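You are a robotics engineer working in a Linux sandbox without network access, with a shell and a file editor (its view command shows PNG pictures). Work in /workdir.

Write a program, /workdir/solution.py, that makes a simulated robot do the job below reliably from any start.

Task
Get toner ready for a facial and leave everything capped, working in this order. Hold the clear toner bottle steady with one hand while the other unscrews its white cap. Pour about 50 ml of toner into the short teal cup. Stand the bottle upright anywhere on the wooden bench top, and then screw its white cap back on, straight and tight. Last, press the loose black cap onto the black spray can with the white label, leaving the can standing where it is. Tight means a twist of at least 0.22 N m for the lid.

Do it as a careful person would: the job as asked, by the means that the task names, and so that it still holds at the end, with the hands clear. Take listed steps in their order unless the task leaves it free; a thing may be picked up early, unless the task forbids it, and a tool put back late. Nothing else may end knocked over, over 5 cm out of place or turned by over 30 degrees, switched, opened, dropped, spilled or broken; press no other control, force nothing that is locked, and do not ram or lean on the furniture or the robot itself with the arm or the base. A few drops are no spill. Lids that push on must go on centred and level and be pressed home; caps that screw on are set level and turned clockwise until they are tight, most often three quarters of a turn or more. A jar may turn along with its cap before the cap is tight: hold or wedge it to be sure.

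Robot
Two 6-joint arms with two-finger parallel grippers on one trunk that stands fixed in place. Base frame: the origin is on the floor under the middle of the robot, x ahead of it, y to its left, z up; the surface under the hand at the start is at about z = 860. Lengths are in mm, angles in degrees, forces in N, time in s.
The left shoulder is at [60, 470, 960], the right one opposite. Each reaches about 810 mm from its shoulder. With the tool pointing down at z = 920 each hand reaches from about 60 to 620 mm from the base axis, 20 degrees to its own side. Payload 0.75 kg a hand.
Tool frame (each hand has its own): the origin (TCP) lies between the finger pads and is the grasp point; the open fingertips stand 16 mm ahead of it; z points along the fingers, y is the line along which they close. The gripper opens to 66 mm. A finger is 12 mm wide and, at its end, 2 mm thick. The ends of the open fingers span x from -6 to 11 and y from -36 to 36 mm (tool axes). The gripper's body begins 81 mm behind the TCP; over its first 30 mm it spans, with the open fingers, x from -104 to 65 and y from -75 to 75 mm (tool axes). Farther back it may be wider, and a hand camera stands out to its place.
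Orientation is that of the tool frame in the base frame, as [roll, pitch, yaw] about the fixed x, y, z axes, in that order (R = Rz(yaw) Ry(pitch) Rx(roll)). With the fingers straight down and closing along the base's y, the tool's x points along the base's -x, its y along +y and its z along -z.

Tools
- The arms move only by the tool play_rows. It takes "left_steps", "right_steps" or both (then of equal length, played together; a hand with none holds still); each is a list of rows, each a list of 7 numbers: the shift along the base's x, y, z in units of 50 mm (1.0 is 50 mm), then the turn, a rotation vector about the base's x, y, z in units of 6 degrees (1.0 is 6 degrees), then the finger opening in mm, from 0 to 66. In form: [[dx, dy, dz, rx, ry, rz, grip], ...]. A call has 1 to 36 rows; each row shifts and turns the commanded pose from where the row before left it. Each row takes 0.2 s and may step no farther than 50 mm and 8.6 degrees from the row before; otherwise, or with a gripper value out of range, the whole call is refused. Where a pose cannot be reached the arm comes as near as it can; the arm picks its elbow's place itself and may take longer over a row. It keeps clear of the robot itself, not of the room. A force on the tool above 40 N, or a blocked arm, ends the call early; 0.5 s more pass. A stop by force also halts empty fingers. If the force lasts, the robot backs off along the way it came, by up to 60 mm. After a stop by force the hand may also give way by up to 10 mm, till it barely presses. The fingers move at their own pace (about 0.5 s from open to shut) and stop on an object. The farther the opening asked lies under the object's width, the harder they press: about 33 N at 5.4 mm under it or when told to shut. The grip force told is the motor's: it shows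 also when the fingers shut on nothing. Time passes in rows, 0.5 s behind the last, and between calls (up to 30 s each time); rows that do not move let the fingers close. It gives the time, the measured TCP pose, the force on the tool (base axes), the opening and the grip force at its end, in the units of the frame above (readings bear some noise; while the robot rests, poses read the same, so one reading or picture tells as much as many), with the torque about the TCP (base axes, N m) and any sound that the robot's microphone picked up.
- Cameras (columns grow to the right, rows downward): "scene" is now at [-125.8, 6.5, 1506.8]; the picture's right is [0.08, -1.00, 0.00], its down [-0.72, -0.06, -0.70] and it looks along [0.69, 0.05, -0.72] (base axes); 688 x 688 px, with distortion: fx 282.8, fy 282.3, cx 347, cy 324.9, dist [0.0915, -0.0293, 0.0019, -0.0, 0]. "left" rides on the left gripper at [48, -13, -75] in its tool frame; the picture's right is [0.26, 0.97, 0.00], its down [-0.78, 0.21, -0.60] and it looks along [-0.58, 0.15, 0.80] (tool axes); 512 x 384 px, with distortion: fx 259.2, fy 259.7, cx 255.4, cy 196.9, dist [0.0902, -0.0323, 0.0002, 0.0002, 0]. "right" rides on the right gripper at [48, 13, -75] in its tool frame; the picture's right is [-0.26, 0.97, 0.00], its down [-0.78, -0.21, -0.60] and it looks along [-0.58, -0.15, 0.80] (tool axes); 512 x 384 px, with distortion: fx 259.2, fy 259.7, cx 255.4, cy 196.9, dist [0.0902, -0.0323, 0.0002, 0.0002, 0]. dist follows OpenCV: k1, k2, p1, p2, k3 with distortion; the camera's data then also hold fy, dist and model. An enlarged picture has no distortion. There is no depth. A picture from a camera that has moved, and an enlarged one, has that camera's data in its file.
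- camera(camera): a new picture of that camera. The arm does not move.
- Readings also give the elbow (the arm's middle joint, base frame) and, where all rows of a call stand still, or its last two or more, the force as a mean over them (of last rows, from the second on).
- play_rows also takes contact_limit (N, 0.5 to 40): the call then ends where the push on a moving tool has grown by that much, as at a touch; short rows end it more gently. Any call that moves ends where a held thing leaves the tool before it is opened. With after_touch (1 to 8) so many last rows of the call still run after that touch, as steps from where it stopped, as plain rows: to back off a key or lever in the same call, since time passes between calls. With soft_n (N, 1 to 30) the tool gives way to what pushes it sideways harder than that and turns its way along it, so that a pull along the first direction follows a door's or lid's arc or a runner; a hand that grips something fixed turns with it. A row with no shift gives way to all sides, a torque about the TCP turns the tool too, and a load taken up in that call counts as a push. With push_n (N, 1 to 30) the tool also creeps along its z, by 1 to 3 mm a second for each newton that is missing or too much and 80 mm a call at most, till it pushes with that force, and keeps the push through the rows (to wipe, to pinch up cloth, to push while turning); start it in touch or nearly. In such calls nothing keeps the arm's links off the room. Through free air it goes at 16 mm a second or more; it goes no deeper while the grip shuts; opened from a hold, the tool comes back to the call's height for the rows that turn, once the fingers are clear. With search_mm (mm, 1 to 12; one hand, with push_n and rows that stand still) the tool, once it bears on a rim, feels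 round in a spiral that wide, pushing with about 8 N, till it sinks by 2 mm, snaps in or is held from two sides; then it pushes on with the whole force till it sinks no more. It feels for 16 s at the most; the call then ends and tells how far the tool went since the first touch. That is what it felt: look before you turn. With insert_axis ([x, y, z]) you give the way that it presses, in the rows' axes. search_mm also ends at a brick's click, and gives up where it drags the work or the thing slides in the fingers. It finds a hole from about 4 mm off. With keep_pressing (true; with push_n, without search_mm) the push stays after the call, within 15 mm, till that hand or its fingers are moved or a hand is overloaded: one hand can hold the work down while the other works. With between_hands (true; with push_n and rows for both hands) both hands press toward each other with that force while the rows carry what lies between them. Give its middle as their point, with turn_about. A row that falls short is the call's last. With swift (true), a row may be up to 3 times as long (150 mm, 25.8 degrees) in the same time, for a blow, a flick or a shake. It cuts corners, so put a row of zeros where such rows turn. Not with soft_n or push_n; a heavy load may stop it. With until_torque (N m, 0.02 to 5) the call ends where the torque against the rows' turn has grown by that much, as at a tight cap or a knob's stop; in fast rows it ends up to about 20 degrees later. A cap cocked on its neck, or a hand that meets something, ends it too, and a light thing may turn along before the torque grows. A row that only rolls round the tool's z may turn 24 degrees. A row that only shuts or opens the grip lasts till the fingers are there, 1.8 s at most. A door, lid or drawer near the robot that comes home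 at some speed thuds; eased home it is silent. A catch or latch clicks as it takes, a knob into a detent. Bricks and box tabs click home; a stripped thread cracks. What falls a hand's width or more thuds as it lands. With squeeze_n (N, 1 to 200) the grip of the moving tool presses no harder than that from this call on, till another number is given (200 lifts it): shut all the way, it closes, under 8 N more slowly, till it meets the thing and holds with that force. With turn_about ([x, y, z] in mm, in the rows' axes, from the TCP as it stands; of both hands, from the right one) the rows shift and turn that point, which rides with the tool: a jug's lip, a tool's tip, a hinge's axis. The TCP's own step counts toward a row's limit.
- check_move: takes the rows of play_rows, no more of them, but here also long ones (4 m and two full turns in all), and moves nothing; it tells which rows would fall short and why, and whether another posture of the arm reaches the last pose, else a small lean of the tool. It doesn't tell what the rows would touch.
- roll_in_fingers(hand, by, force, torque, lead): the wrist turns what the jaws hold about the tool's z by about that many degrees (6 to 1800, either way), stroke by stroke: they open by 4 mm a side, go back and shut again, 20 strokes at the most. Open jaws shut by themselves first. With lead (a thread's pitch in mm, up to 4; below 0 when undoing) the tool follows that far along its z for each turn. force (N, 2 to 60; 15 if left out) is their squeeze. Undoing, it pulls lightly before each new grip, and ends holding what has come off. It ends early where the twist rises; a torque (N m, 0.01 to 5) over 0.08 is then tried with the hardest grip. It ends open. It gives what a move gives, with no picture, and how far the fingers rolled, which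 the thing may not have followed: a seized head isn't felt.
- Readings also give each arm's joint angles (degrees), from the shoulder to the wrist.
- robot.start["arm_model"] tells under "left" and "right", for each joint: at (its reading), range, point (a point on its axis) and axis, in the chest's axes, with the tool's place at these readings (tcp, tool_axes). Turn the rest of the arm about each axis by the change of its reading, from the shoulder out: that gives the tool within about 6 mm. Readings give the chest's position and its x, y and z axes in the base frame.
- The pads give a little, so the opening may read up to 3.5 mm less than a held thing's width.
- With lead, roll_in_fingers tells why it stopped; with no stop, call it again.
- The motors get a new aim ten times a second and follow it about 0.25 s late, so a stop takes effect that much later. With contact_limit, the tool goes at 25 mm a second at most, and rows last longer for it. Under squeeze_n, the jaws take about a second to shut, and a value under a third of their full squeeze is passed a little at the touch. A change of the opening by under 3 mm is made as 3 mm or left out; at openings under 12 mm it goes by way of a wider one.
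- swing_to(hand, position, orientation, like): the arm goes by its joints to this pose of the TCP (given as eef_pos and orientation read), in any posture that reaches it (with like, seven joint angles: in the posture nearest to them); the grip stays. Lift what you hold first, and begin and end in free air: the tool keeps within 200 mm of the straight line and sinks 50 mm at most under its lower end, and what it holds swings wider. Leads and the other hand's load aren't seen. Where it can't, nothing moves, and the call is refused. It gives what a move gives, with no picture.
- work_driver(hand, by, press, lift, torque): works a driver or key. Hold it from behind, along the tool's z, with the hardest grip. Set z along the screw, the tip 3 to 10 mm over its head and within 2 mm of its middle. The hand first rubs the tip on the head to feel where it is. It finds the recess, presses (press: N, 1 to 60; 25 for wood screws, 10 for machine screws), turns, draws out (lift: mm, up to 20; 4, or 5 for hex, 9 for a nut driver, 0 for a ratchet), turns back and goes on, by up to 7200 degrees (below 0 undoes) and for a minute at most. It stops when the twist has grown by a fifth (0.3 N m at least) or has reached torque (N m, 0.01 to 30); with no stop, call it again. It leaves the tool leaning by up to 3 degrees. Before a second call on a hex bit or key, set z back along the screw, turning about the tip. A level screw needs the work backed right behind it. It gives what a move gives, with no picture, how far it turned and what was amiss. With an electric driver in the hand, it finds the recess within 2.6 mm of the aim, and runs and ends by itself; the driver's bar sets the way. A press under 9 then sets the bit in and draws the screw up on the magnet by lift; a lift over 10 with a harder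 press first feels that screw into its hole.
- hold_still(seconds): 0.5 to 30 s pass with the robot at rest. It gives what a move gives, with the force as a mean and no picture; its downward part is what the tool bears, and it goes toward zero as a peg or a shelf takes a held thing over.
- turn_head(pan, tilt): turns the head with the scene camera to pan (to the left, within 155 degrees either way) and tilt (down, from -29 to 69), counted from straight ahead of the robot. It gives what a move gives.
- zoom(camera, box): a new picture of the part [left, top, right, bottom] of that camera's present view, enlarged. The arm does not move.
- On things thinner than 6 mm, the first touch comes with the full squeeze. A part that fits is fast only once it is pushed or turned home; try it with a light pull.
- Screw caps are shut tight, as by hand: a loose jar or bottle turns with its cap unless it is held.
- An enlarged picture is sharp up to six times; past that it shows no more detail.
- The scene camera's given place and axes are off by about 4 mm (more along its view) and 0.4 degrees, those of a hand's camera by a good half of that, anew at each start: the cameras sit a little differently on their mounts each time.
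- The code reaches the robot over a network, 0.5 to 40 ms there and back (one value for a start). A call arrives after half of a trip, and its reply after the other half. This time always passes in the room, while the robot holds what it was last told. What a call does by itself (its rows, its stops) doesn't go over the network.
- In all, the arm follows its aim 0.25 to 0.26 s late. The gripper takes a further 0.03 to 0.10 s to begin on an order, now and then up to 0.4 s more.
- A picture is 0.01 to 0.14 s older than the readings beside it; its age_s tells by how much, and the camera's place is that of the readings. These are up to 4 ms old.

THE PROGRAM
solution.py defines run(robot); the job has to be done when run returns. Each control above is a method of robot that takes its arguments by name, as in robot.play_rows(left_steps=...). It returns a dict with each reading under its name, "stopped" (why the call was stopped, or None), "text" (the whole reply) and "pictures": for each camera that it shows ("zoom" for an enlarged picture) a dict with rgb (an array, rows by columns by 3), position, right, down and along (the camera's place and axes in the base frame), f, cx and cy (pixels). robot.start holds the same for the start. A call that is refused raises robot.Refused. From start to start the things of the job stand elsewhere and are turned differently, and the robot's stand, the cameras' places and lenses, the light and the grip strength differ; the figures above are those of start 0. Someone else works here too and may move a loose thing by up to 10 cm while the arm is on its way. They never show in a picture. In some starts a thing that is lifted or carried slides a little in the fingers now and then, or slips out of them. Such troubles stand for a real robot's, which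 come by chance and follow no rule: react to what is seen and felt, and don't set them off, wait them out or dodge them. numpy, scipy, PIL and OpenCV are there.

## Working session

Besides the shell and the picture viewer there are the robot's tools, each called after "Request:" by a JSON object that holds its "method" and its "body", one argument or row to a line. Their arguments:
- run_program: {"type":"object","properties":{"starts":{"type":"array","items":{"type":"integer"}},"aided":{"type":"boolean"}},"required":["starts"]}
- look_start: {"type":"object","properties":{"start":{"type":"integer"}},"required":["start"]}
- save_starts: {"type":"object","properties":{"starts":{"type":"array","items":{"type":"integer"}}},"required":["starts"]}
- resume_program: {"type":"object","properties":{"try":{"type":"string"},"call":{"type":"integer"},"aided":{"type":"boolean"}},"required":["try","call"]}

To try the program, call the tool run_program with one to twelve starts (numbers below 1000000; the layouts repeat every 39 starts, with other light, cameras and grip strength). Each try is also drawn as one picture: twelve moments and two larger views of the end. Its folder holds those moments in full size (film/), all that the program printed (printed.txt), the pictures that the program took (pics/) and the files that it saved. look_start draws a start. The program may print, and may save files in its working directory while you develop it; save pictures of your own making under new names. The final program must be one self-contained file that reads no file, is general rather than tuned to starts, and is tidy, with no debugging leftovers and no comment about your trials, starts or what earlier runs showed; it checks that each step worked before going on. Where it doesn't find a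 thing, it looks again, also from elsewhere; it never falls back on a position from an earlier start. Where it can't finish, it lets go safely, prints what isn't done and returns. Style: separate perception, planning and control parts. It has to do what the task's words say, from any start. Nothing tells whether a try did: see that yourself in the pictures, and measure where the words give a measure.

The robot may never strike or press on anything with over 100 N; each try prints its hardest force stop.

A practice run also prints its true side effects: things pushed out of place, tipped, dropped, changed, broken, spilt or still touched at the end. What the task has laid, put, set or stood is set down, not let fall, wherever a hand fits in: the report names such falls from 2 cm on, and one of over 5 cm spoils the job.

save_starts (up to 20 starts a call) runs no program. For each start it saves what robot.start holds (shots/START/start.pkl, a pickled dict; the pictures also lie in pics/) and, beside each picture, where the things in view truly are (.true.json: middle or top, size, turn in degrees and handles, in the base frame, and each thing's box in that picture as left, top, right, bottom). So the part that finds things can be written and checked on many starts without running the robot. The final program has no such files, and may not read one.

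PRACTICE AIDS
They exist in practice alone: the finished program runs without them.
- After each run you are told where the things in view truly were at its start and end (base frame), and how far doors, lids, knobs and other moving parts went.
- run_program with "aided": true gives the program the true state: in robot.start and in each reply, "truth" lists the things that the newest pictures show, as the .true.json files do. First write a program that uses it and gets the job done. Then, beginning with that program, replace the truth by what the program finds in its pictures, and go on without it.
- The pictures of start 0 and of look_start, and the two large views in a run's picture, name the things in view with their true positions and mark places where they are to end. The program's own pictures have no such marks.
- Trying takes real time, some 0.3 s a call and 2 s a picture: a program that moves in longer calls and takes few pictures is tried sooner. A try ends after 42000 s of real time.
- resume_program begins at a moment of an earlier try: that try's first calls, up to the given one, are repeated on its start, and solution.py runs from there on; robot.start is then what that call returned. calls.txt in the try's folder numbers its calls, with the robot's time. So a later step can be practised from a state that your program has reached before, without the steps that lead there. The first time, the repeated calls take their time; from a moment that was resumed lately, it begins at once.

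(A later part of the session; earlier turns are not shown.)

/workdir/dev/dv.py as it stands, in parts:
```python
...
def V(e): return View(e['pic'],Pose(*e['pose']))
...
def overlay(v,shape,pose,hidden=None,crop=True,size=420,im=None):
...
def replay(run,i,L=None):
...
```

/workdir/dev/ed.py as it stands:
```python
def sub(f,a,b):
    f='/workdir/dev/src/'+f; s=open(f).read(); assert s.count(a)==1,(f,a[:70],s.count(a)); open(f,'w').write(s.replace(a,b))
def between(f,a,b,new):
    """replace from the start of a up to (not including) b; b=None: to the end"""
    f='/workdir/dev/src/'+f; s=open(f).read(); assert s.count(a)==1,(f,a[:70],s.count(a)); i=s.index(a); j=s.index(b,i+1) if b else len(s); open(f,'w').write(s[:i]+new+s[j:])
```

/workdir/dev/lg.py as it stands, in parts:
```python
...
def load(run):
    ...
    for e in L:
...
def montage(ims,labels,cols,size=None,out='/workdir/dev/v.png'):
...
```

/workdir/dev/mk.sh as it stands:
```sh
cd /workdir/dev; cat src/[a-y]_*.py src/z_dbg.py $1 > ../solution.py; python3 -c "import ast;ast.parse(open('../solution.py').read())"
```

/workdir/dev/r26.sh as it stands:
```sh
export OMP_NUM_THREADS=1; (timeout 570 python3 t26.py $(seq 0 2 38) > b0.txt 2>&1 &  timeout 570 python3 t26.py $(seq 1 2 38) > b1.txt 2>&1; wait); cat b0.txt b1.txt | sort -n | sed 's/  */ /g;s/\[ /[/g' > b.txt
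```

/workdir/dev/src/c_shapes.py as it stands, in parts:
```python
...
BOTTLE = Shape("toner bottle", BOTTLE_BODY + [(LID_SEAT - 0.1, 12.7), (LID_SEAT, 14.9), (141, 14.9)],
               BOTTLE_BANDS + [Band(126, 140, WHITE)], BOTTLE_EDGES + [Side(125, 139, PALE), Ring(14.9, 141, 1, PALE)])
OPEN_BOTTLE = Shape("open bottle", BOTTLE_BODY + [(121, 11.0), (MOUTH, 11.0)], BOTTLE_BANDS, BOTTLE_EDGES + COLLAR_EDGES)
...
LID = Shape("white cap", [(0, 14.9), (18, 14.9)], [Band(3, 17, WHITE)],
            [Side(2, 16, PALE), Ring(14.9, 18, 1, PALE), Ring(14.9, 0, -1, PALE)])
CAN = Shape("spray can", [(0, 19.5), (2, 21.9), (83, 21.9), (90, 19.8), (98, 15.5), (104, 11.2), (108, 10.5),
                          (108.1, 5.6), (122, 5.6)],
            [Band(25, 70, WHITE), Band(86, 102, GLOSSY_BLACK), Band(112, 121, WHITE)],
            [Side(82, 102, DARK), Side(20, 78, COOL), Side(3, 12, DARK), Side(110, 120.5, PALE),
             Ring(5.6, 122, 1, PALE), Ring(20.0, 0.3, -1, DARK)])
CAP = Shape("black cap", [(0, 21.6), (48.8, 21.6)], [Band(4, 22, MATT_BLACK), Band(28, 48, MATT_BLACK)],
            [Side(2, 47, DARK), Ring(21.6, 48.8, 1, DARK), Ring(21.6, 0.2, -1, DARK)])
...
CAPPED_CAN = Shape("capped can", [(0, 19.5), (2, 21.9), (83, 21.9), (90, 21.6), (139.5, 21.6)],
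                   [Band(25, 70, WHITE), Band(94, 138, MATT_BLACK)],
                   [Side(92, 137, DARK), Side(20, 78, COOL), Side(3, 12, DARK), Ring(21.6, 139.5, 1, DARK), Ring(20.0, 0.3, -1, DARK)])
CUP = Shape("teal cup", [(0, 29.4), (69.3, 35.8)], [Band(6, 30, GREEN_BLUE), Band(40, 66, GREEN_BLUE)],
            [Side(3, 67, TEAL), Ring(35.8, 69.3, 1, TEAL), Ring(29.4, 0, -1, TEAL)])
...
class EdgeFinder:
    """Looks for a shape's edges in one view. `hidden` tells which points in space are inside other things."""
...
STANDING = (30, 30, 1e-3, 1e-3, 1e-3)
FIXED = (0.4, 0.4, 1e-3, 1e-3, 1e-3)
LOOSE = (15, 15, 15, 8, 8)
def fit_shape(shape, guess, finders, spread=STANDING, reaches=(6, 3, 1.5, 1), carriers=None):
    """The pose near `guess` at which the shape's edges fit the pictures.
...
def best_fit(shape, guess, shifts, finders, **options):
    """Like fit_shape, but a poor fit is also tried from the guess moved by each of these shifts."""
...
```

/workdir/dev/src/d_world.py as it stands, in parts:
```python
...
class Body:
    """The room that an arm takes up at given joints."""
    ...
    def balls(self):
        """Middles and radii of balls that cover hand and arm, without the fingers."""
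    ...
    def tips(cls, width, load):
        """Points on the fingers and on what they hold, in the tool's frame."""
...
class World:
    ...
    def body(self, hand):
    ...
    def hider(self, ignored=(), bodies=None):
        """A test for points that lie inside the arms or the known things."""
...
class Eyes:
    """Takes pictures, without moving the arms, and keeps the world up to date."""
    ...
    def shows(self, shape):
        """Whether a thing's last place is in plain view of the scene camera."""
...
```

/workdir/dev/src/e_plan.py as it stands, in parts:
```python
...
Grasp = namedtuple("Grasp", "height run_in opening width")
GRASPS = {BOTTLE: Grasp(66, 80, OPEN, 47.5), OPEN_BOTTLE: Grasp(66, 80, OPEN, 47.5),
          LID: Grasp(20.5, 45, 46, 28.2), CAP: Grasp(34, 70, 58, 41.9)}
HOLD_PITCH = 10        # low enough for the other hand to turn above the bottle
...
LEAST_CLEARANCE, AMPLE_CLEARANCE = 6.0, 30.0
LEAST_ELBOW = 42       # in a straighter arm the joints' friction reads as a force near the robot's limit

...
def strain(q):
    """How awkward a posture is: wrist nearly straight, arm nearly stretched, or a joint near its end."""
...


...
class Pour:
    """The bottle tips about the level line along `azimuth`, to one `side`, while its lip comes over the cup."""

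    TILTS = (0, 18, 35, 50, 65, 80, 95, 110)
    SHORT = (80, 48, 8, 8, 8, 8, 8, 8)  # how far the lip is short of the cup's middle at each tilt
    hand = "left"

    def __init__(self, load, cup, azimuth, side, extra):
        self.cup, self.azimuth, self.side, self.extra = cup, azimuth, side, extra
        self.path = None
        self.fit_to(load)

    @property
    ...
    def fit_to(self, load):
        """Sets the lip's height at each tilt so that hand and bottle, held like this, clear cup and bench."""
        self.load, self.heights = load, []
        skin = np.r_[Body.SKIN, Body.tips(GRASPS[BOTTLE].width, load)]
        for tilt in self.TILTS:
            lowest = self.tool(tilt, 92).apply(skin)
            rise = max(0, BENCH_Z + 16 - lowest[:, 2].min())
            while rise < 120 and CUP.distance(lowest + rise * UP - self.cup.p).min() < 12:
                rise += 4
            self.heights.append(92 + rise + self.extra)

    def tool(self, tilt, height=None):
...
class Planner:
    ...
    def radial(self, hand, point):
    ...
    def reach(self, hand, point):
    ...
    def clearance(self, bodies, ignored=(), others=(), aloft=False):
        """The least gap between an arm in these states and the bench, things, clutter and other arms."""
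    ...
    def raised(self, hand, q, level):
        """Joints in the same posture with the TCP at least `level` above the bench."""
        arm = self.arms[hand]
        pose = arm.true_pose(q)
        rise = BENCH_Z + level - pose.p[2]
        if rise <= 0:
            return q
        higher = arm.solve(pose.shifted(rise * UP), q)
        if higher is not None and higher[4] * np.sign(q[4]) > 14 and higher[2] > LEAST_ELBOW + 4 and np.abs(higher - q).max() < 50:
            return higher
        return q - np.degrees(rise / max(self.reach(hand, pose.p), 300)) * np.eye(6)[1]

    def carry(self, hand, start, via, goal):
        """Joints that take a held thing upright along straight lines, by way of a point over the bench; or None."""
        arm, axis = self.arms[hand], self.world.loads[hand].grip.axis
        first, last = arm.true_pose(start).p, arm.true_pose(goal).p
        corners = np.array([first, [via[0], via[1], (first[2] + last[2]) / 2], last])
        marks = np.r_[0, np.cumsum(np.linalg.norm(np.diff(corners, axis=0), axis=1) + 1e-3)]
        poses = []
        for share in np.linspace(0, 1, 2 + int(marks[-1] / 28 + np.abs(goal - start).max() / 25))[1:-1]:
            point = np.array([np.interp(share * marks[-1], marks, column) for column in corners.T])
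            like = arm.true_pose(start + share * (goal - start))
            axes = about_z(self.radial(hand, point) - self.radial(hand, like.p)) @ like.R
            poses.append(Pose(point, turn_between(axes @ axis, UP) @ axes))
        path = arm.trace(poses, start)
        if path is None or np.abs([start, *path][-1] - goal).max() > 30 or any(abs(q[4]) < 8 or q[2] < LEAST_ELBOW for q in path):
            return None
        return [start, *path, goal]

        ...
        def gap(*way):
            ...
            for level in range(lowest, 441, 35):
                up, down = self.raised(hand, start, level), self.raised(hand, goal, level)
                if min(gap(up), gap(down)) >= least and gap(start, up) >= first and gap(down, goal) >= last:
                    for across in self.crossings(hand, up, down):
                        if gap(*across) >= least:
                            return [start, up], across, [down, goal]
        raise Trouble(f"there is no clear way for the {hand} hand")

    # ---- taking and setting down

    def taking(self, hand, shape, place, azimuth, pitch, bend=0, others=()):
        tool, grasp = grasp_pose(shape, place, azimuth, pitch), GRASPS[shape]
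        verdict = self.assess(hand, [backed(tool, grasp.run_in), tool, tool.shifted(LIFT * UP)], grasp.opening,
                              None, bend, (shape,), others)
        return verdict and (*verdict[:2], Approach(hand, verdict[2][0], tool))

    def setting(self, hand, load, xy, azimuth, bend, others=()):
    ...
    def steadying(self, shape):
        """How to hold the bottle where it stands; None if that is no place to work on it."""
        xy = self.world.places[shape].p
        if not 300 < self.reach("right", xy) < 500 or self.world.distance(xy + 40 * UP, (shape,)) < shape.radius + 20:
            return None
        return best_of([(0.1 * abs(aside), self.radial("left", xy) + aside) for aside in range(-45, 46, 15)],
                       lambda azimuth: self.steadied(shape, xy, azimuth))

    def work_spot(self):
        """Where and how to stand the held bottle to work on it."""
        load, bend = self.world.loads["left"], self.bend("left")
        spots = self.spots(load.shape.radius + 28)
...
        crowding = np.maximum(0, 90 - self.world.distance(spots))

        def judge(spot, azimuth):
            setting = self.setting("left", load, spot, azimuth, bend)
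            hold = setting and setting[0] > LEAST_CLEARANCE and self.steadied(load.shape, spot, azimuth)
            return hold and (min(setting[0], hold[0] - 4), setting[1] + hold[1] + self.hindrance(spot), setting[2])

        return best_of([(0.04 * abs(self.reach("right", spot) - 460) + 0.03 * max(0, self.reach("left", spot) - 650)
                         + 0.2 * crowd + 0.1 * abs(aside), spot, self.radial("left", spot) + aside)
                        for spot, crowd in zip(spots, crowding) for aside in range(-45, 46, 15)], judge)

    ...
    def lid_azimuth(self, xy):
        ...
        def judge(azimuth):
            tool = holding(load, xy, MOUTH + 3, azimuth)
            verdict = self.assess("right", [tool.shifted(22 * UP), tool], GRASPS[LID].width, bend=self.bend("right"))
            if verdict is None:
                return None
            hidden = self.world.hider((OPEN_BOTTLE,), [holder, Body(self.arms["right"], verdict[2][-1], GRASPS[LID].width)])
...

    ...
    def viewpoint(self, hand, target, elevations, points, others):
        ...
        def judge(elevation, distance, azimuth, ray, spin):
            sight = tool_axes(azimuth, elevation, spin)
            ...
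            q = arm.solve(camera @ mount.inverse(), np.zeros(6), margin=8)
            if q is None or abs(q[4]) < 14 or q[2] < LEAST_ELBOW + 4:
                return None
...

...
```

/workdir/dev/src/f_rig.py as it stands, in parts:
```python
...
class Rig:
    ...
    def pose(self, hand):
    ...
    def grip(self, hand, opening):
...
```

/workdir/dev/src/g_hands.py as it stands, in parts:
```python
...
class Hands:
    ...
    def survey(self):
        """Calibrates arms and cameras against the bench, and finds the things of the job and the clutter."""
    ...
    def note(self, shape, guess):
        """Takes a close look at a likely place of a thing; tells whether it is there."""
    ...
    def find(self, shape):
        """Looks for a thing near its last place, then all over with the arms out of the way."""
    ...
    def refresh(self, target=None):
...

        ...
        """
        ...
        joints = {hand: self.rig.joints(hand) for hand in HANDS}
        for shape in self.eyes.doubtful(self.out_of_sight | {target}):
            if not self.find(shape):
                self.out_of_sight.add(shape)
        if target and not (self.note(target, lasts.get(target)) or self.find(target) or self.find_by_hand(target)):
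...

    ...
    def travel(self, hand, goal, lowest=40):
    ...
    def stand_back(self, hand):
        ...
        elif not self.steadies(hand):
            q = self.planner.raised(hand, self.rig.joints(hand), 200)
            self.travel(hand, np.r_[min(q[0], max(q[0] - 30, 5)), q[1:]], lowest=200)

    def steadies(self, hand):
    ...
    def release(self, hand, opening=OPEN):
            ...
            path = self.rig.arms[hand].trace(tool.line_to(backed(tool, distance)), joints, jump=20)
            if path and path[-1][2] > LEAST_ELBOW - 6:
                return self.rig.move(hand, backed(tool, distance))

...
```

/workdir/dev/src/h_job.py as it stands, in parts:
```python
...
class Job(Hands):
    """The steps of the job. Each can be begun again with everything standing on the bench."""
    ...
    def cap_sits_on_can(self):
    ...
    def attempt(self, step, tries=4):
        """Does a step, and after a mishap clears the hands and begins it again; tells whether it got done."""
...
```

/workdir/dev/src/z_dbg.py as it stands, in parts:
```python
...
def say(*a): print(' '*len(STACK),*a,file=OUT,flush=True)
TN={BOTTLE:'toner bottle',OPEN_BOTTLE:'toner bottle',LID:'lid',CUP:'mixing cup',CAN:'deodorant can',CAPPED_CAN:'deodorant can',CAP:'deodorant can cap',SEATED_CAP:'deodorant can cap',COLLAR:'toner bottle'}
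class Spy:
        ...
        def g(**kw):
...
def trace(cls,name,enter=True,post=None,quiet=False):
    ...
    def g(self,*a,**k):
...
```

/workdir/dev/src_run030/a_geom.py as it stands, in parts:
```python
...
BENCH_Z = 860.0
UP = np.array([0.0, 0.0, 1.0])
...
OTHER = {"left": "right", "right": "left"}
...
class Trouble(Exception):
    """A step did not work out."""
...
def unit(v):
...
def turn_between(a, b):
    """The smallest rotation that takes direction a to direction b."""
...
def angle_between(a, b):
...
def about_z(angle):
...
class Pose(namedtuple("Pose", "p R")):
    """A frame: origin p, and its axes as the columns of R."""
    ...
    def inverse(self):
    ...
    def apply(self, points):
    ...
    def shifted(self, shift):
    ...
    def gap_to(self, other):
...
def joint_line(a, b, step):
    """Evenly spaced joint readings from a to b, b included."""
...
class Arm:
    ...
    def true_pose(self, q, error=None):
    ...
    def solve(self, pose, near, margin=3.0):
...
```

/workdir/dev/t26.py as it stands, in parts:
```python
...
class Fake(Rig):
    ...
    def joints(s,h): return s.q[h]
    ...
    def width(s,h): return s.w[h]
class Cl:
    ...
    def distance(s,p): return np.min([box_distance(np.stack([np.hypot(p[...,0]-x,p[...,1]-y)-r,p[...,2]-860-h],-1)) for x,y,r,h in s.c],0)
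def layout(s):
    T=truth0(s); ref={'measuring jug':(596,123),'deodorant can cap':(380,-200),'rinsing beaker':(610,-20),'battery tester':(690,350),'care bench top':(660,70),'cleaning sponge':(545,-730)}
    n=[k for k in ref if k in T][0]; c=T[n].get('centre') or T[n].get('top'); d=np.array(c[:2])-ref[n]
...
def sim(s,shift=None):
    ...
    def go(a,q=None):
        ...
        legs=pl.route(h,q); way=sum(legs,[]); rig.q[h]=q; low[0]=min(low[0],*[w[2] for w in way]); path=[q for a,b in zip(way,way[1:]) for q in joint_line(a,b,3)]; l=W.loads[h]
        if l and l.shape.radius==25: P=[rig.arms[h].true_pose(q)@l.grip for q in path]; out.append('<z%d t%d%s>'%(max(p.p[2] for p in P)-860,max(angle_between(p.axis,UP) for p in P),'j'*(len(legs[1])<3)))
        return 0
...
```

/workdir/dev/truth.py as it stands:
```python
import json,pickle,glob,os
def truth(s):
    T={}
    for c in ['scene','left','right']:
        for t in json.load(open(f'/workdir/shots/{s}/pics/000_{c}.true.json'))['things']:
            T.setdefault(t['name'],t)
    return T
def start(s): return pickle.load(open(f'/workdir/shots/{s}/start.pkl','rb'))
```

```bash
cd /workdir/dev; cat > t37.py <<'EOF'
from t26 import *
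import t26
orig=Planner.route
def route(s,hand,goal,lowest=40):
    l=s.world.loads[hand]
    if l and l.shape is OPEN_BOTTLE:
        for nm,q in(('start',s.rig.joints(hand)),('goal',goal)):
            b=Body(s.arms[hand],q,s.rig.width(hand),l); m,r=b.balls(); e=b.tool.apply(Body.tips(b.width,l)); P=np.r_[m,e]; R=np.r_[r,0*e[:,0]]
            print(nm,q.round(),'floor %.0f'%((P[:,2]-R).min()-860),{S.name[-6:]:round((S.distance(p.inverse().apply(P))-R).min()) for S,p in s.world.places.items()},'clut %.0f'%(s.world.clutter.distance(P)-R+6).min(),'other %.0f'%(s.world.body('right').distance(P)-R).min())
    return orig(s,hand,goal,lowest)
Planner.route=route
for s in map(int,sys.argv[1:]): print(s,*sim(s))
EOF
python3 t37.py 0 12 18 | sed 's/  */ /g' | cut -c1-200
```

```text
start [ 65. 28. 106. -0. -34. 0.] floor 30 {'al cup': 193, 'ay can': 139, 'ck cap': 89, 'te cap': 202} clut 209 other 390
goal [ 2. 7. 149. -29. -59. 12.] floor 16 {'al cup': 21, 'ay can': 335, 'ck cap': 518, 'te cap': 647} clut 161 other 811
start [ 2. 7. 149. -29. -59. 12.] floor 16 {'al cup': 21, 'ay can': 335, 'ck cap': 518, 'te cap': 647} clut 161 other 811
goal [ 65. 28. 106. 0. -34. -0.] floor 30 {'al cup': 193, 'ay can': 139, 'ck cap': 89, 'te cap': 202} clut 209 other 390
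0 Bl20/0/e147 <z30 t0> W[317 -80] L[ 317 -320] P0/1 h154/127 <z114 t0> E49/401 <z114 t0> W[317 -80] e62 r45/30/e132 r45/0/e61 r45/0/e62 low60
start [ 75. 51. 61. 62. -23. -56.] floor 30 {'al cup': 205, 'ay can': 241, 'ck cap': 64, 'te cap': 98} clut 330 other 259
goal [-44. 1. 159. -62. -70. 18.] floor 16 {'al cup': 21, 'ay can': 331, 'ck cap': 521, 'te cap': 814} clut 241 other 840
start [-44. 1. 159. -62. -70. 18.] floor 16 {'al cup': 21, 'ay can': 331, 'ck cap': 521, 'te cap': 814} clut 241 other 840
goal [ 75. 51. 61. 62. -23. -56.] floor 30 {'al cup': 205, 'ay can': 241, 'ck cap': 64, 'te cap': 98} clut 330 other 259
12 Bl20/0/e156 <z30 t0> W[ 317 -220] L[ 377 -340] P-10/1 h154/127 <z186 t24j> E44/562 <z186 t24j> W[ 317 -220] e93 l60/0/e78 l60/0/e92 l85/0/e60 low55
start [ 71. 51. 61. 62. -23. -56.] floor 30 {'al cup': 210, 'ay can': 73, 'ck cap': 34, 'te cap': 98} clut 271 other 298
goal [-26. -1. 163. -41. -66. 12.] floor 16 {'al cup': 21, 'ay can': 402, 'ck cap': 581, 'te cap': 755} clut 288 other 834
start [-26. -1. 163. -41. -66. 12.] floor 16 {'al cup': 21, 'ay can': 402, 'ck cap': 581, 'te cap': 755} clut 288 other 834
goal [ 71. 51. 61. 62. -23. -56.] floor 30 {'al cup': 210, 'ay can': 73, 'ck cap': 34, 'te cap': 98} clut 271 other 298
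18 Bl10/-10/e134 <z114 t0> W[ 367 -200] L[ 427 -320] P0/1 h154/127 <z235 t19j> E47/482 <z235 t19j> W[ 367 -200] e80 r67/120/e45 r67/0/e52 l70/0/e60 low45
```

```bash
cd /workdir/dev; python3 - <<'EOF'
from ed import *
f='e_plan.py'
between(f,"    def carry(self","    # ---- taking and setting",'''    def gap(self, hand, *way):
        """The least clearance of a hand that goes through free air by these joint readings."""
        path = [way[0]] + [q for a, b in zip(way, way[1:]) for q in joint_line(a, b, 3)]
        bodies = [Body(self.arms[hand], q, self.rig.width(hand), self.world.loads[hand]) for q in path]
        if any(body.load and angle_between((body.tool @ body.load.grip).axis, UP) > 40 for body in bodies):
            return -np.inf
        return self.clearance(bodies, (), [self.world.body(OTHER[hand])], aloft=True)

    def carry(self, hand, start, via, goal, wish):
        """The risk and the joints of a way by a point, with the held thing upright and only as high as needed."""
        arm, axis = self.arms[hand], self.world.loads[hand].grip.axis
        first, last = arm.true_pose(start).p, arm.true_pose(goal).p
        corners = np.array([first, [via[0], via[1], (first[2] + last[2]) / 2], last])
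        marks = np.r_[0, np.cumsum(np.linalg.norm(np.diff(corners, axis=0), axis=1) + 1e-3)]
        poses, needs, q = [], [], start
        for share in np.linspace(0, 1, 2 + int(marks[-1] / 28 + np.abs(goal - start).max() / 25)):
            point = np.array([np.interp(share * marks[-1], marks, column) for column in corners.T])
            like = arm.true_pose(start + share * (goal - start))
            axes = about_z(self.radial(hand, point) - self.radial(hand, like.p)) @ like.R
            poses.append(Pose(point, turn_between(axes @ axis, UP) @ axes))
            needs.append(0.0)
            while True:
                q = arm.solve(poses[-1].shifted(needs[-1] * UP), q)
                if q is None or needs[-1] > 200:
                    return None
                lack = wish - self.gap(hand, q)
                if lack <= 0:
                    break
                needs[-1] += lack + 8
        steps = np.abs(np.arange(len(poses)) - np.arange(len(poses))[:, None])
        rises = np.max(np.array(needs) - 22 * np.maximum(steps - 1, 0), axis=1)
        path = arm.trace([pose.shifted(rise * UP) for pose, rise in zip(poses, rises)], start)
        if path is None or np.abs(path[-1] - goal).max() > 40 or any(abs(q[4]) < 8 or q[2] < LEAST_ELBOW for q in path):
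            return None
        return np.sum(rises + 15), path

    def crossings(self, hand, start, goal, lowest, wish):
        """Ways across, the lowest first. A held thing goes round other things rather than over them."""
        if self.world.loads[hand]:
            ends = np.array([self.arms[hand].true_pose(q).p for q in (start, goal)])
            spots = self.spots(50, margin=45, step=60)
            lengths = np.linalg.norm((spots - ends[:, None])[..., :2], axis=-1)
            vias = spots[np.argsort(lengths.sum(0) - 0.5 * lengths.min(0))[:14 * (lengths.sum(0).min() > 250)]]
            ways = [self.carry(hand, start, via, goal, wish + 2) for via in (ends.mean(0), *vias)]
            yield from (way[1] for way in sorted(filter(None, ways), key=lambda way: way[0]))
        for level in range(lowest, 441, 40):
            yield [self.raised(hand, start, level), self.raised(hand, goal, level)]

    def route(self, hand, goal, lowest=40):
        """Three ways, as joint readings, from here to `goal`: up, across and down."""
        start = self.rig.joints(hand)
        for wish in (22, 10):
            first, last = min(wish, self.gap(hand, start)) - 4, min(wish, self.gap(hand, goal)) - 4
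            for way in self.crossings(hand, start, goal, lowest, wish):
                if self.gap(hand, *way) > (50 if start[4] * goal[4] < 0 else wish - 2) \\
                        and self.gap(hand, start, way[0]) > first and self.gap(hand, way[-1], goal) > last:
                    return [start, way[0]], way, [way[-1], goal]
        raise Trouble(f"there is no clear way for the {hand} hand")

    def swung_out(self, hand):
        """Joints at which a hand with a load no longer hides what it does now."""
        q = self.rig.joints(hand)
        q[0] = min(q[0], max(q[0] - 30, 5))
        options = [self.raised(hand, q, level) for level in range(100, 301, 40)]
        return next((q for q in options if self.gap(hand, q) > 25), options[-1])

''')
f='g_hands.py'
sub(f,'''            q = self.planner.raised(hand, self.rig.joints(hand), 200)
            self.travel(hand, np.r_[min(q[0], max(q[0] - 30, 5)), q[1:]], lowest=200)
''','''            self.travel(hand, self.planner.swung_out(hand))
''')
sub('e_plan.py','SHORT = (80, 48,','SHORT = (86, 52,')
sub('e_plan.py','rise = max(0, BENCH_Z + 16 - lowest[:, 2].min())','rise = max(0, BENCH_Z + (22 if tilt == 0 else 16) - lowest[:, 2].min())')
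s=open('t26.py').read()
s=s.replace("'<z%d t%d%s>'%(max(p.p[2] for p in P)-860,","'<z%d %d%% t%d%s>'%(max(p.p[2] for p in P)-860,100*np.mean([p.p[2]>910 for p in P]),")
open('t26.py','w').write(s)
EOF
sh r26.sh; while read l; do echo "$l" | grep -oE "^[0-9]+|<[^>]*>|FAIL.{30}|t[0-9]+$" | tr '\n' ' '; echo; done < b.txt | cut -c1-120 | paste - - 
```

```text
0 <z30 0% t0> <z101 44% t0> <z101 44% t0> t8 	1 <z30 0% t0> <z101 32% t0> <z101 32% t0> t6 
2 <z147 81% t0> <z107 64% t0> <z107 64% t0> t9 	3 <z30 0% t0> <z101 33% t0> <z101 33% t0> t6 
4 <z88 39% t0> <z101 45% t0> <z101 45% t0> t10 	5 <z112 79% t0> <z101 51% t0> <z101 51% t0> t6 
6 <z30 0% t0> <z101 24% t0> <z101 24% t0> t8 	7 <z30 0% t0> <z101 43% t0> <z101 41% t0> t7 
8 <z62 83% t0> <z101 42% t0> <z101 42% t0> t6 	9 FAIL steady 'NoneType' object has  t0 
10 <z182 96% t18j> <z106 80% t0> <z106 80% t0> t8 	11 <z30 0% t0> <z101 33% t0> <z101 33% t0> t8 
12 <z30 0% t0> <z101 34% t0> <z101 34% t0> t10 	13 <z81 36% t0> <z126 67% t0> <z126 67% t0> t11 
14 <z30 0% t0> <z101 32% t0> <z101 32% t0> t8 	15 <z30 0% t0> <z101 42% t0> <z101 42% t0> t7 
16 <z30 0% t0> <z101 47% t0> <z101 47% t0> t6 	17 <z103 40% t0> <z101 36% t0> <z101 36% t0> t11 
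18 <z103 92% t0> <z139 81% t0> <z139 81% t0> t11 	19 <z30 0% t0> <z101 25% t0> <z101 25% t0> t10 
20 <z30 0% t0> <z101 32% t0> <z101 32% t0> t8 	21 <z30 0% t0> <z101 37% t0> <z101 37% t0> t10 
22 <z30 0% t0> <z101 43% t0> <z101 43% t0> t8 	23 <z30 0% t0> <z90 27% t0> <z90 27% t0> t6 
24 <z30 0% t0> <z88 32% t0> <z88 32% t0> t9 	25 <z30 0% t0> <z87 61% t0> <z87 61% t0> t6 
26 <z30 0% t0> <z101 23% t0> <z101 23% t0> t12 	27 <z30 0% t0> <z101 50% t0> <z101 50% t0> t8 
28 <z30 0% t0> <z101 30% t0> <z101 30% t0> t7 	29 <z30 0% t0> <z98 32% t0> <z100 30% t0> t6 
30 <z30 0% t0> <z101 34% t0> <z101 34% t0> t5 	31 <z74 18% t0> <z140 68% t0> <z140 68% t0> t12 
32 <z30 0% t0> <z101 30% t0> <z101 27% t0> t7 	33 <z117 50% t0> <z115 91% t0> <z115 91% t0> t10 
34 <z30 0% t0> <z101 44% t0> <z101 44% t0> t7 	35 <z30 0% t0> <z101 30% t0> <z101 30% t0> t6 
36 <z30 0% t0> <z101 34% t0> <z101 34% t0> t7 	37 <z30 0% t0> <z101 34% t0> <z101 34% t0> t8 
38 <z153 89% t0> <z101 43% t0> <z101 43% t0> t8 	
```

```bash
cd /workdir/dev; python3 - <<'EOF'
from ed import *
f='e_plan.py'
sub(f,"LEAST_ELBOW = 42       #","LEAST_ELBOW = 39       #")
sub(f,'''    return 0.5 * (max(0, 28 - abs(q[4])) + max(0, 60 - q[2]) + max(0, abs(q[3]) - 115) + max(0, abs(q[5]) - 145))''',
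'''    stretch = max(0, 60 - q[2]) + 4 * max(0, 46 - q[2])
    return 0.5 * (max(0, 28 - abs(q[4])) + stretch + max(0, abs(q[3]) - 115) + max(0, abs(q[5]) - 145))''')
sub(f,"higher[2] > LEAST_ELBOW + 4","higher[2] > LEAST_ELBOW + 7")
sub(f,"q[2] < LEAST_ELBOW + 4","q[2] < LEAST_ELBOW + 7")
sub('g_hands.py',"LEAST_ELBOW - 6","LEAST_ELBOW - 3")
sub(f,'''        spots = self.spots(load.shape.radius + 28)
        spots = spots[[330 < self.reach("right", spot) < 490 for spot in spots]]
        crowding = np.maximum(0, 90 - self.world.distance(spots))
''','''        spots = self.spots(load.shape.radius + 24, margin=65)
        spots = spots[[330 < self.reach("right", spot) < 512 for spot in spots]]
        crowding = np.maximum(0, 90 - self.world.distance(spots)) + np.maximum(0, self.world.clutter.front + 85 - spots[:, 0])
''')
sub(f,'''self.reach("right", xy) < 500 or''','''self.reach("right", xy) < 520 or''')
sub(f,"LID: Grasp(20.5, 45, 46, 28.2)","LID: Grasp(20.5, 38, 46, 28.2)")
sub(f,"tool.shifted(22 * UP)","tool.shifted(18 * UP)")
EOF
sh r26.sh; cat b.txt | sed -E 's/ t0>/>/g; s/ h160\/127//; s/ L\[[^]]*\]//' | cut -c1-175
```

```text
0 Bl20/0/e147 <z30 0%> W[317 -80] P0/1 <z101 44%> E49/401 <z101 44%> W[317 -80] e63 r45/30/e132 r45/0/e61 r45/0/e62 low57 t10
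1 Bl20/0/e140 <z30 0%> W[347 -80] P0/1 <z101 31%> E44/562 <z101 31%> W[347 -80] e56 r60/30/e105 r60/0/e62 r60/0/e62 low50 t7
2 Bl20/0/e153 <z104 64%> W[297 -80] P0/1 <z101 43%> E44/562 <z101 39%> W[297 -100] e72 r75/60/e91 r75/0/e60 r70/0/e65 low54 t9
3 Bl10/0/e136 <z30 0%> W[317 -60] P0/1 <z101 33%> E41/643 <z101 33%> W[317 -60] e56 r60/20/e116 r60/0/e67 r60/0/e66 low51 t8
4 Bl10/40/e117 <z88 28%> W[297 -160] P0/1 <z101 37%> E49/321 <z101 37%> W[297 -160] e86 r67/100/e74 r67/0/e57 l65/0/e66 low52 t12
5 Bl20/20/e134 <z30 0%> W[297 -100] P0/1 <z101 46%> E49/401 <z101 46%> W[297 -100] e72 r52/40/e115 r52/0/e62 l60/0/e60 low55 t10
6 Bl20/0/e158 <z30 0%> W[347 -80] P0/1 <z98 25%> E41/643 <z98 25%> W[347 -80] e56 r32/50/e102 r32/0/e51 l60/0/e60 low47 t8
7 Bl20/0/e146 <z30 0%> W[317 -60] P0/1 <z101 43%> E47/482 <z101 43%> W[317 -60] e56 r38/30/e130 r38/-10/e60 l45/0/e64 low50 t9
8 Bl10/0/e135 <z56 62%> W[397 -100] P0/1 <z101 30%> E47/482 <z101 30%> W[397 -100] e48 r67/0/e117 r67/0/e81 r80/0/e62 low41 t6
9 Bl10/0/e130 <z30 0%> W[347 -80] P0/1 <z97 25%> E41/643 <z97 25%> W[347 -80] e56 r75/140/e45 r75/0/e91 r90/0/e73 low45 t7
10 Bl20/0/e152 <z182 96% t18j> W[317 -80] P0/1 <z106 80%> E49/321 <z101 71%> W[297 -140] e82 r60/80/e86 r60/0/e63 l75/0/e61 low58 t10
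11 Bl20/-10/e166 <z30 0%> W[297 -40] P0/1 <z101 32%> E44/562 <z101 32%> W[297 -40] e53 r38/30/e123 r38/0/e58 l60/0/e62 low47 t9
12 Bl20/0/e156 <z30 0%> W[317 -220] P-10/1 <z101 34%> E44/562 <z101 34%> W[317 -220] e94 l60/0/e78 l60/0/e92 l85/0/e60 low55 t10
13 Bl20/0/e159 <z74 57%> W[297 -220] P0/1 <z138 72%> E44/562 <z138 72%> W[297 -220] e97 r60/40/e91 r60/0/e85 r75/0/e64 low50 t11
14 Bl10/0/e129 <z30 0%> W[347 -80] P0/1 <z101 33%> E49/401 <z101 33%> W[347 -80] e56 r32/50/e102 r32/0/e52 l40/0/e60 low48 t7
15 Bl20/20/e142 <z30 0%> W[347 -80] P0/1 <z101 45%> E47/482 <z101 45%> W[347 -80] e56 r32/30/e127 r32/0/e46 l40/0/e58 low42 t8
16 Bl10/0/e134 <z30 0%> W[317 -60] P0/1 <z101 43%> E48/241 <z101 43%> W[317 -60] e56 r45/30/e125 r45/0/e63 r45/0/e64 low51 t7
17 Bl20/-10/e133 <z183 92% t13j> W[297 -40] P0/1 <z101 47%> E50/481 <z101 47%> W[297 -40] e53 r45/30/e118 r45/50/e62 l65/0/e61 low47 t9
18 Bl10/-10/e134 <z137 93%> W[347 -140] P0/1 <z135 76%> E47/482 <z135 76%> W[347 -140] e73 r60/80/e75 r60/0/e64 l70/0/e60 low53 t10
19 Bl20/-10/e167 <z30 0%> W[317 -220] P0/1 <z101 25%> E44/562 <z101 25%> W[317 -220] e94 l60/0/e78 l60/0/e79 l70/0/e65 low47 t11
20 Bl20/0/e144 <z30 0%> W[297 -40] P0/1 <z100 33%> E44/562 <z100 33%> W[297 -40] e53 r45/30/e118 r45/0/e64 l55/0/e63 low47 t8
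21 Bl20/20/e164 <z30 0%> W[317 -220] P-20/1 <z101 37%> E47/482 <z101 37%> W[317 -220] e94 l60/0/e78 l60/0/e72 l65/0/e64 low55 t11
22 Bl20/0/e166 <z30 0%> W[297 -80] P0/1 <z101 46%> E50/481 <z101 46%> W[297 -80] e67 r45/30/e125 r45/0/e64 l65/0/e64 low61 t9
23 Bl20/0/e159 <z30 0%> W[297 -60] P10/1 <z90 27%> E44/562 <z90 27%> W[297 -60] e60 r52/30/e120 r52/0/e61 r50/0/e65 low55 t9
24 Bl20/0/e158 <z30 0%> W[347 -100] P10/1 <z88 20%> E44/562 <z88 20%> W[347 -100] e62 r45/30/e118 r45/0/e62 l65/0/e66 low53 t9
25 Bl20/40/e116 <z30 0%> W[317 -80] P0/1 <z87 61%> E48/241 <z87 61%> W[317 -80] e63 r67/0/e117 r67/0/e72 r70/0/e66 low58 t8
26 Bl20/-20/e165 <z30 0%> W[297 -120] P0/1 <z101 27%> E41/643 <z101 27%> W[297 -120] e77 r52/80/e76 r52/0/e69 l70/0/e60 low49 t12
27 Bl20/50/e122 <z30 0%> W[297 -40] P0/1 <z101 50%> E49/401 <z101 50%> W[297 -40] e53 r38/30/e123 r38/10/e61 l65/0/e59 low47 t9
28 Bl20/-10/e167 <z30 0%> W[317 -60] P0/1 <z101 30%> E44/562 <z101 30%> W[317 -60] e56 r60/20/e116 r60/0/e76 r70/0/e61 low50 t8
29 Bl20/0/e155 <z30 0%> W[317 -60] P0/1 <z98 32%> E44/562 <z98 32%> W[317 -60] e56 r60/20/e116 r60/0/e74 r65/0/e66 low50 t8
30 Bl20/-10/e133 <z30 0%> W[297 -60] P0/1 <z101 37%> E41/643 <z101 37%> W[297 -60] e60 r60/20/e116 r60/0/e65 r60/0/e64 low55 t8
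31 Bl20/0/e144 <z74 18%> W[317 -200] P0/1 <z140 68%> E41/643 <z140 68%> W[317 -200] e90 r67/100/e61 r67/0/e65 l75/0/e61 low55 t13
32 Bl20/0/e163 <z30 0%> W[317 -60] P0/1 <z101 30%> E41/643 <z101 30%> W[317 -60] e56 r60/0/e118 r60/0/e84 r75/0/e64 low51 t9
33 Bl20/0/e163 <z117 61%> W[297 -200] P0/1 <z134 92%> E48/241 <z134 92%> W[297 -200] e93 r67/110/e68 r67/0/e84 r80/0/e66 low52 t10
34 Bl20/-10/e137 <z30 0%> W[317 -60] P0/1 <z101 44%> E47/482 <z101 44%> W[317 -60] e56 r67/110/e68 r67/0/e105 r90/0/e81 low50 t9
35 Bl20/0/e164 <z30 0%> W[347 -120] P0/1 <z101 31%> E47/482 <z101 32%> W[347 -80] e56 r52/30/e112 r52/0/e57 r50/0/e61 low50 t7
36 Bl20/0/e154 <z30 0%> W[317 -60] P0/1 <z101 33%> E47/482 <z101 33%> W[317 -60] e56 r67/0/e117 r67/0/e62 r65/0/e64 low51 t9
37 Bl20/0/e157 <z30 0%> W[317 -80] P0/1 <z101 34%> E47/562 <z101 34%> W[317 -80] e63 r52/30/e126 r52/0/e63 r55/0/e59 low54 t11
38 Bl10/10/e127 <z154 90%> W[297 -80] P0/1 <z101 37%> E49/321 <z101 37%> W[297 -80] e67 r75/0/e108 r75/0/e54 r70/0/e60 low48 t9
```

```bash
cd /workdir/dev
cat > t38.py <<'EOF'
from dv import *
import sys
TN={BOTTLE:'toner bottle',OPEN_BOTTLE:'toner bottle',LID:'lid',CUP:'mixing cup',CAN:'deodorant can',CAPPED_CAN:'deodorant can',CAP:'deodorant can cap'}
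R=[]
for s in map(int,sys.argv[1:]):
    run=f'30:{s}'; L=load(run); idx=[i for i,e in enumerate(L) if e['tag'].endswith('doubtful')]
    for i in idx[:22:2]:
        rig,W,pl,e=replay(run,i,L); v=V(e); ey=Eyes(rig,W)
        for S,p in W.places.items():
            if ey.shows(S):
                F=EdgeFinder(v,W.hider((S,))); f=fit_shape(S,p,[F],FIXED,reaches=(4,2,1.5))
                d=unit((p.p-v.pose.p)*[1,1,0]); g=[]
                for sh in (d*15,-d*15,np.cross(d,UP)*12):
                    q=p.shifted(sh); k=fit_shape(S,q,[F],FIXED,reaches=(4,2,1.5)); g.append(k.support<0.6 or k.pose.gap_to(q)[0]>5)
                R.append((S.name,f.support,f.pose.gap_to(p)[0],*g,s,i))
for n in sorted({r[0] for r in R}):
    a=np.array([r[1:] for r in R if r[0]==n],float)
    print(n,len(a),'support',np.percentile(a[:,0],[0,10,50]),'gap',np.percentile(a[:,1],[50,90,100]),'caught',a[:,2:5].mean(0),'flag',a[(a[:,0]<.6)|(a[:,1]>5)][:4,[0,1,5,6]].round(1).tolist())
EOF
export OMP_NUM_THREADS=1; python3 t38.py 1 2 3 5 6 > b0.txt 2>&1 & python3 t38.py 7 8 9 10 11 >b1.txt 2>&1; wait; cat b0.txt b1.txt | sed 's/  */ /g' | cut -c1-220
cat > t39.py <<'EOF'
from dv import *
for run,i in [('30:3',59),('30:3',66),('30:5',53),('30:2',189)]:
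    L=load(run); rig,W,pl,e=replay(run,i,L); v=V(e); h='left'; S,g=W.loads[h]; hid=W.hider((S,)); tool=rig.pose(h)
    f=best_fit(S,g,[k*g.axis for k in(-10,-20)],[EdgeFinder(v,hid)],spread=Eyes.SLIDE,reaches=(10,5,2.5,1.5,1),carriers=[tool])
    print(run,i,e['tag'],g.p,f.pose.p,f.support,(tool@f.pose).apply([0,0,69])-860*UP,[t['centre'] for t in e['truth'] if t['name']=='toner bottle'])
EOF
python3 t39.py | cut -c1-200
```

```text
black cap 55 support [0.49 0.77 1. ] gap [0.15 0.62 2.02] caught [1. 1. 1.] flag [[0.5, 1.3, 2.0, 38.0], [0.5, 2.0, 2.0, 62.0], [0.5, 1.0, 2.0, 145.0]]
open bottle 6 support [0.11 0.54 1. ] gap [0.25 0.54 0.8 ] caught [0.17 0.17 1. ] flag [[0.1, 0.1, 3.0, 53.0]]
spray can 53 support [0.84 0.96 0.97] gap [0.19 0.3 0.32] caught [0.94 0.02 1. ] flag []
teal cup 47 support [0. 0. 1.] gap [0.17 0.39 0.56] caught [0.96 0.96 1. ] flag [[0.0, 0.0, 1.0, 73.0], [0.0, 0.0, 1.0, 77.0], [0.0, 0.0, 2.0, 58.0], [0.0, 0.0, 2.0, 62.0]]
toner bottle 17 support [0.16 0.97 1. ] gap [0.24 1.3 2.33] caught [0.12 0.18 1. ] flag [[0.2, 1.8, 2.0, 40.0]]
white cap 21 support [0. 1. 1.] gap [0.09 0.15 0.16] caught [0.95 1. 1. ] flag [[0.0, 0.0, 6.0, 61.0]]
black cap 54 support [0.9 1. 1. ] gap [0.12 0.28 0.42] caught [1. 1. 1.] flag []
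open bottle 5 support [0.98 0.99 1. ] gap [0.12 0.14 0.15] caught [0. 0.2 1. ] flag []
spray can 54 support [0.75 0.77 0.93] gap [0.13 0.34 0.36] caught [1. 0.33 1. ] flag []
teal cup 41 support [0. 0. 1.] gap [0.12 0.51 0.73] caught [1. 1. 1.] flag [[0.0, 0.0, 7.0, 69.0], [0.0, 0.0, 8.0, 58.0], [0.0, 0.0, 9.0, 54.0], [0.0, 0.0, 9.0, 58.0]]
toner bottle 15 support [0.15 1. 1. ] gap [0.23 0.48 1.6 ] caught [0.07 0.07 1. ] flag [[0.1, 1.6, 7.0, 38.0]]
white cap 25 support [0. 0. 1.] gap [0.05 0.08 0.09] caught [0.88 1. 1. ] flag [[0.0, 0.0, 7.0, 136.0], [0.0, 0.0, 8.0, 122.0], [0.0, 0.0, 9.0, 109.0], [0.0, 0.0, 10.0, 127.0]]
30:3 59 168:pour/lift/check_grip [66.35  0.   10.78] [84.62 -1.43 19.57] 0.9959068015769676 [316.21 -76.58  74.83] [[318.0, -77.0, 935.0]]
30:3 66 180:pour/measure [66.37 -1.29 15.97] [66.37 -1.29 15.97] 0.0 [541.83 468.78 103.87] [[541.0, 480.0, 950.0]]
30:5 53 138:pour/lift/check_grip [65.45  0.   10.97] [65.05 -1.03 10.66] 0.9788817614799178 [316.64 -20.39  95.96] [[313.0, -16.0, 956.0]]
30:2 189 408:steady_bottle/lift/check_grip [62.18  0.   20.52] [62.81  0.15 20.68] 0.9680460230678533 [410.19 236.92  96.28] [[411.0, 241.0, 957.0]]
```

```bash
cd /workdir/dev; cat > t40.py <<'EOF'
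from dv import *
ims=[];lab=[]
for run,i,S in [('30:2',38,CAP),('30:2',62,CAP),('30:2',40,BOTTLE),('30:7',38,BOTTLE),('30:3',53,OPEN_BOTTLE)]:
    L=load(run); rig,W,pl,e=replay(run,i,L); v=V(e); p=W.places[S]; hid=W.hider((S,))
    f=fit_shape(S,p,[EdgeFinder(v,hid)],FIXED,reaches=(4,2,1.5)); ims.append(overlay(v,S,f.pose,hid,size=220)); lab.append(f'{run} s{f.support:.2f} sh{f.share:.2f}')
    print(e['tag'],p.p,[t['centre'] for t in e['truth'] if t['name']=={CAP:'deodorant can cap'}.get(S,'toner bottle')])
montage(ims,lab,5)
EOF
python3 t40.py
```

```text
91:steady_bottle/set_down/doubtful [ 375.34 -146.58  860.  ] [[380.0, -150.0, 884.0]]
176:pour/doubtful [ 375.34 -146.58  860.  ] []
99:steady_bottle/set_down/doubtful [ 313.99 -104.66  860.  ] [[314.0, -98.0, 929.0]]
95:steady_bottle/set_down/doubtful [319.25 -65.95 860.  ] [[319.0, -57.0, 929.0]]
157:pour/take/doubtful [314.22 -66.48 860.  ] [[318.0, -76.0, 929.0]]
```

View /workdir/dev/v.png

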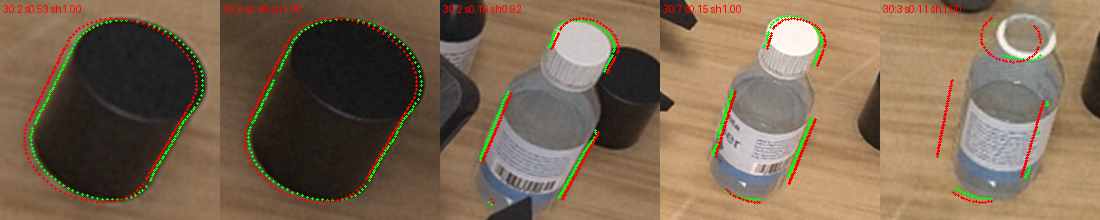

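```bash
cd /workdir/dev; python3 - <<'EOF'
from ed import *
sub('g_hands.py',"            if not self.find(shape):\n","            if not (self.note(shape, lasts[shape]) or self.find(shape)):\n")
sub('c_shapes.py',"FIXED = (0.4, 0.4,","FIXED = (0.8, 0.8,")
EOF
cat > e23.py <<'EOF'
_run=run
def _do(self):
    self.survey(); ok=self.attempt(self.cap_can); print('capped',ok)
    if ok:
        say('AGAIN'); self.rig.sounds=''; self.attempt(self.press_cap,1); self.cap_sits_on_can()
Job.do=_do
EOF
sh mk.sh e23.py
```

```text
(no output)
```

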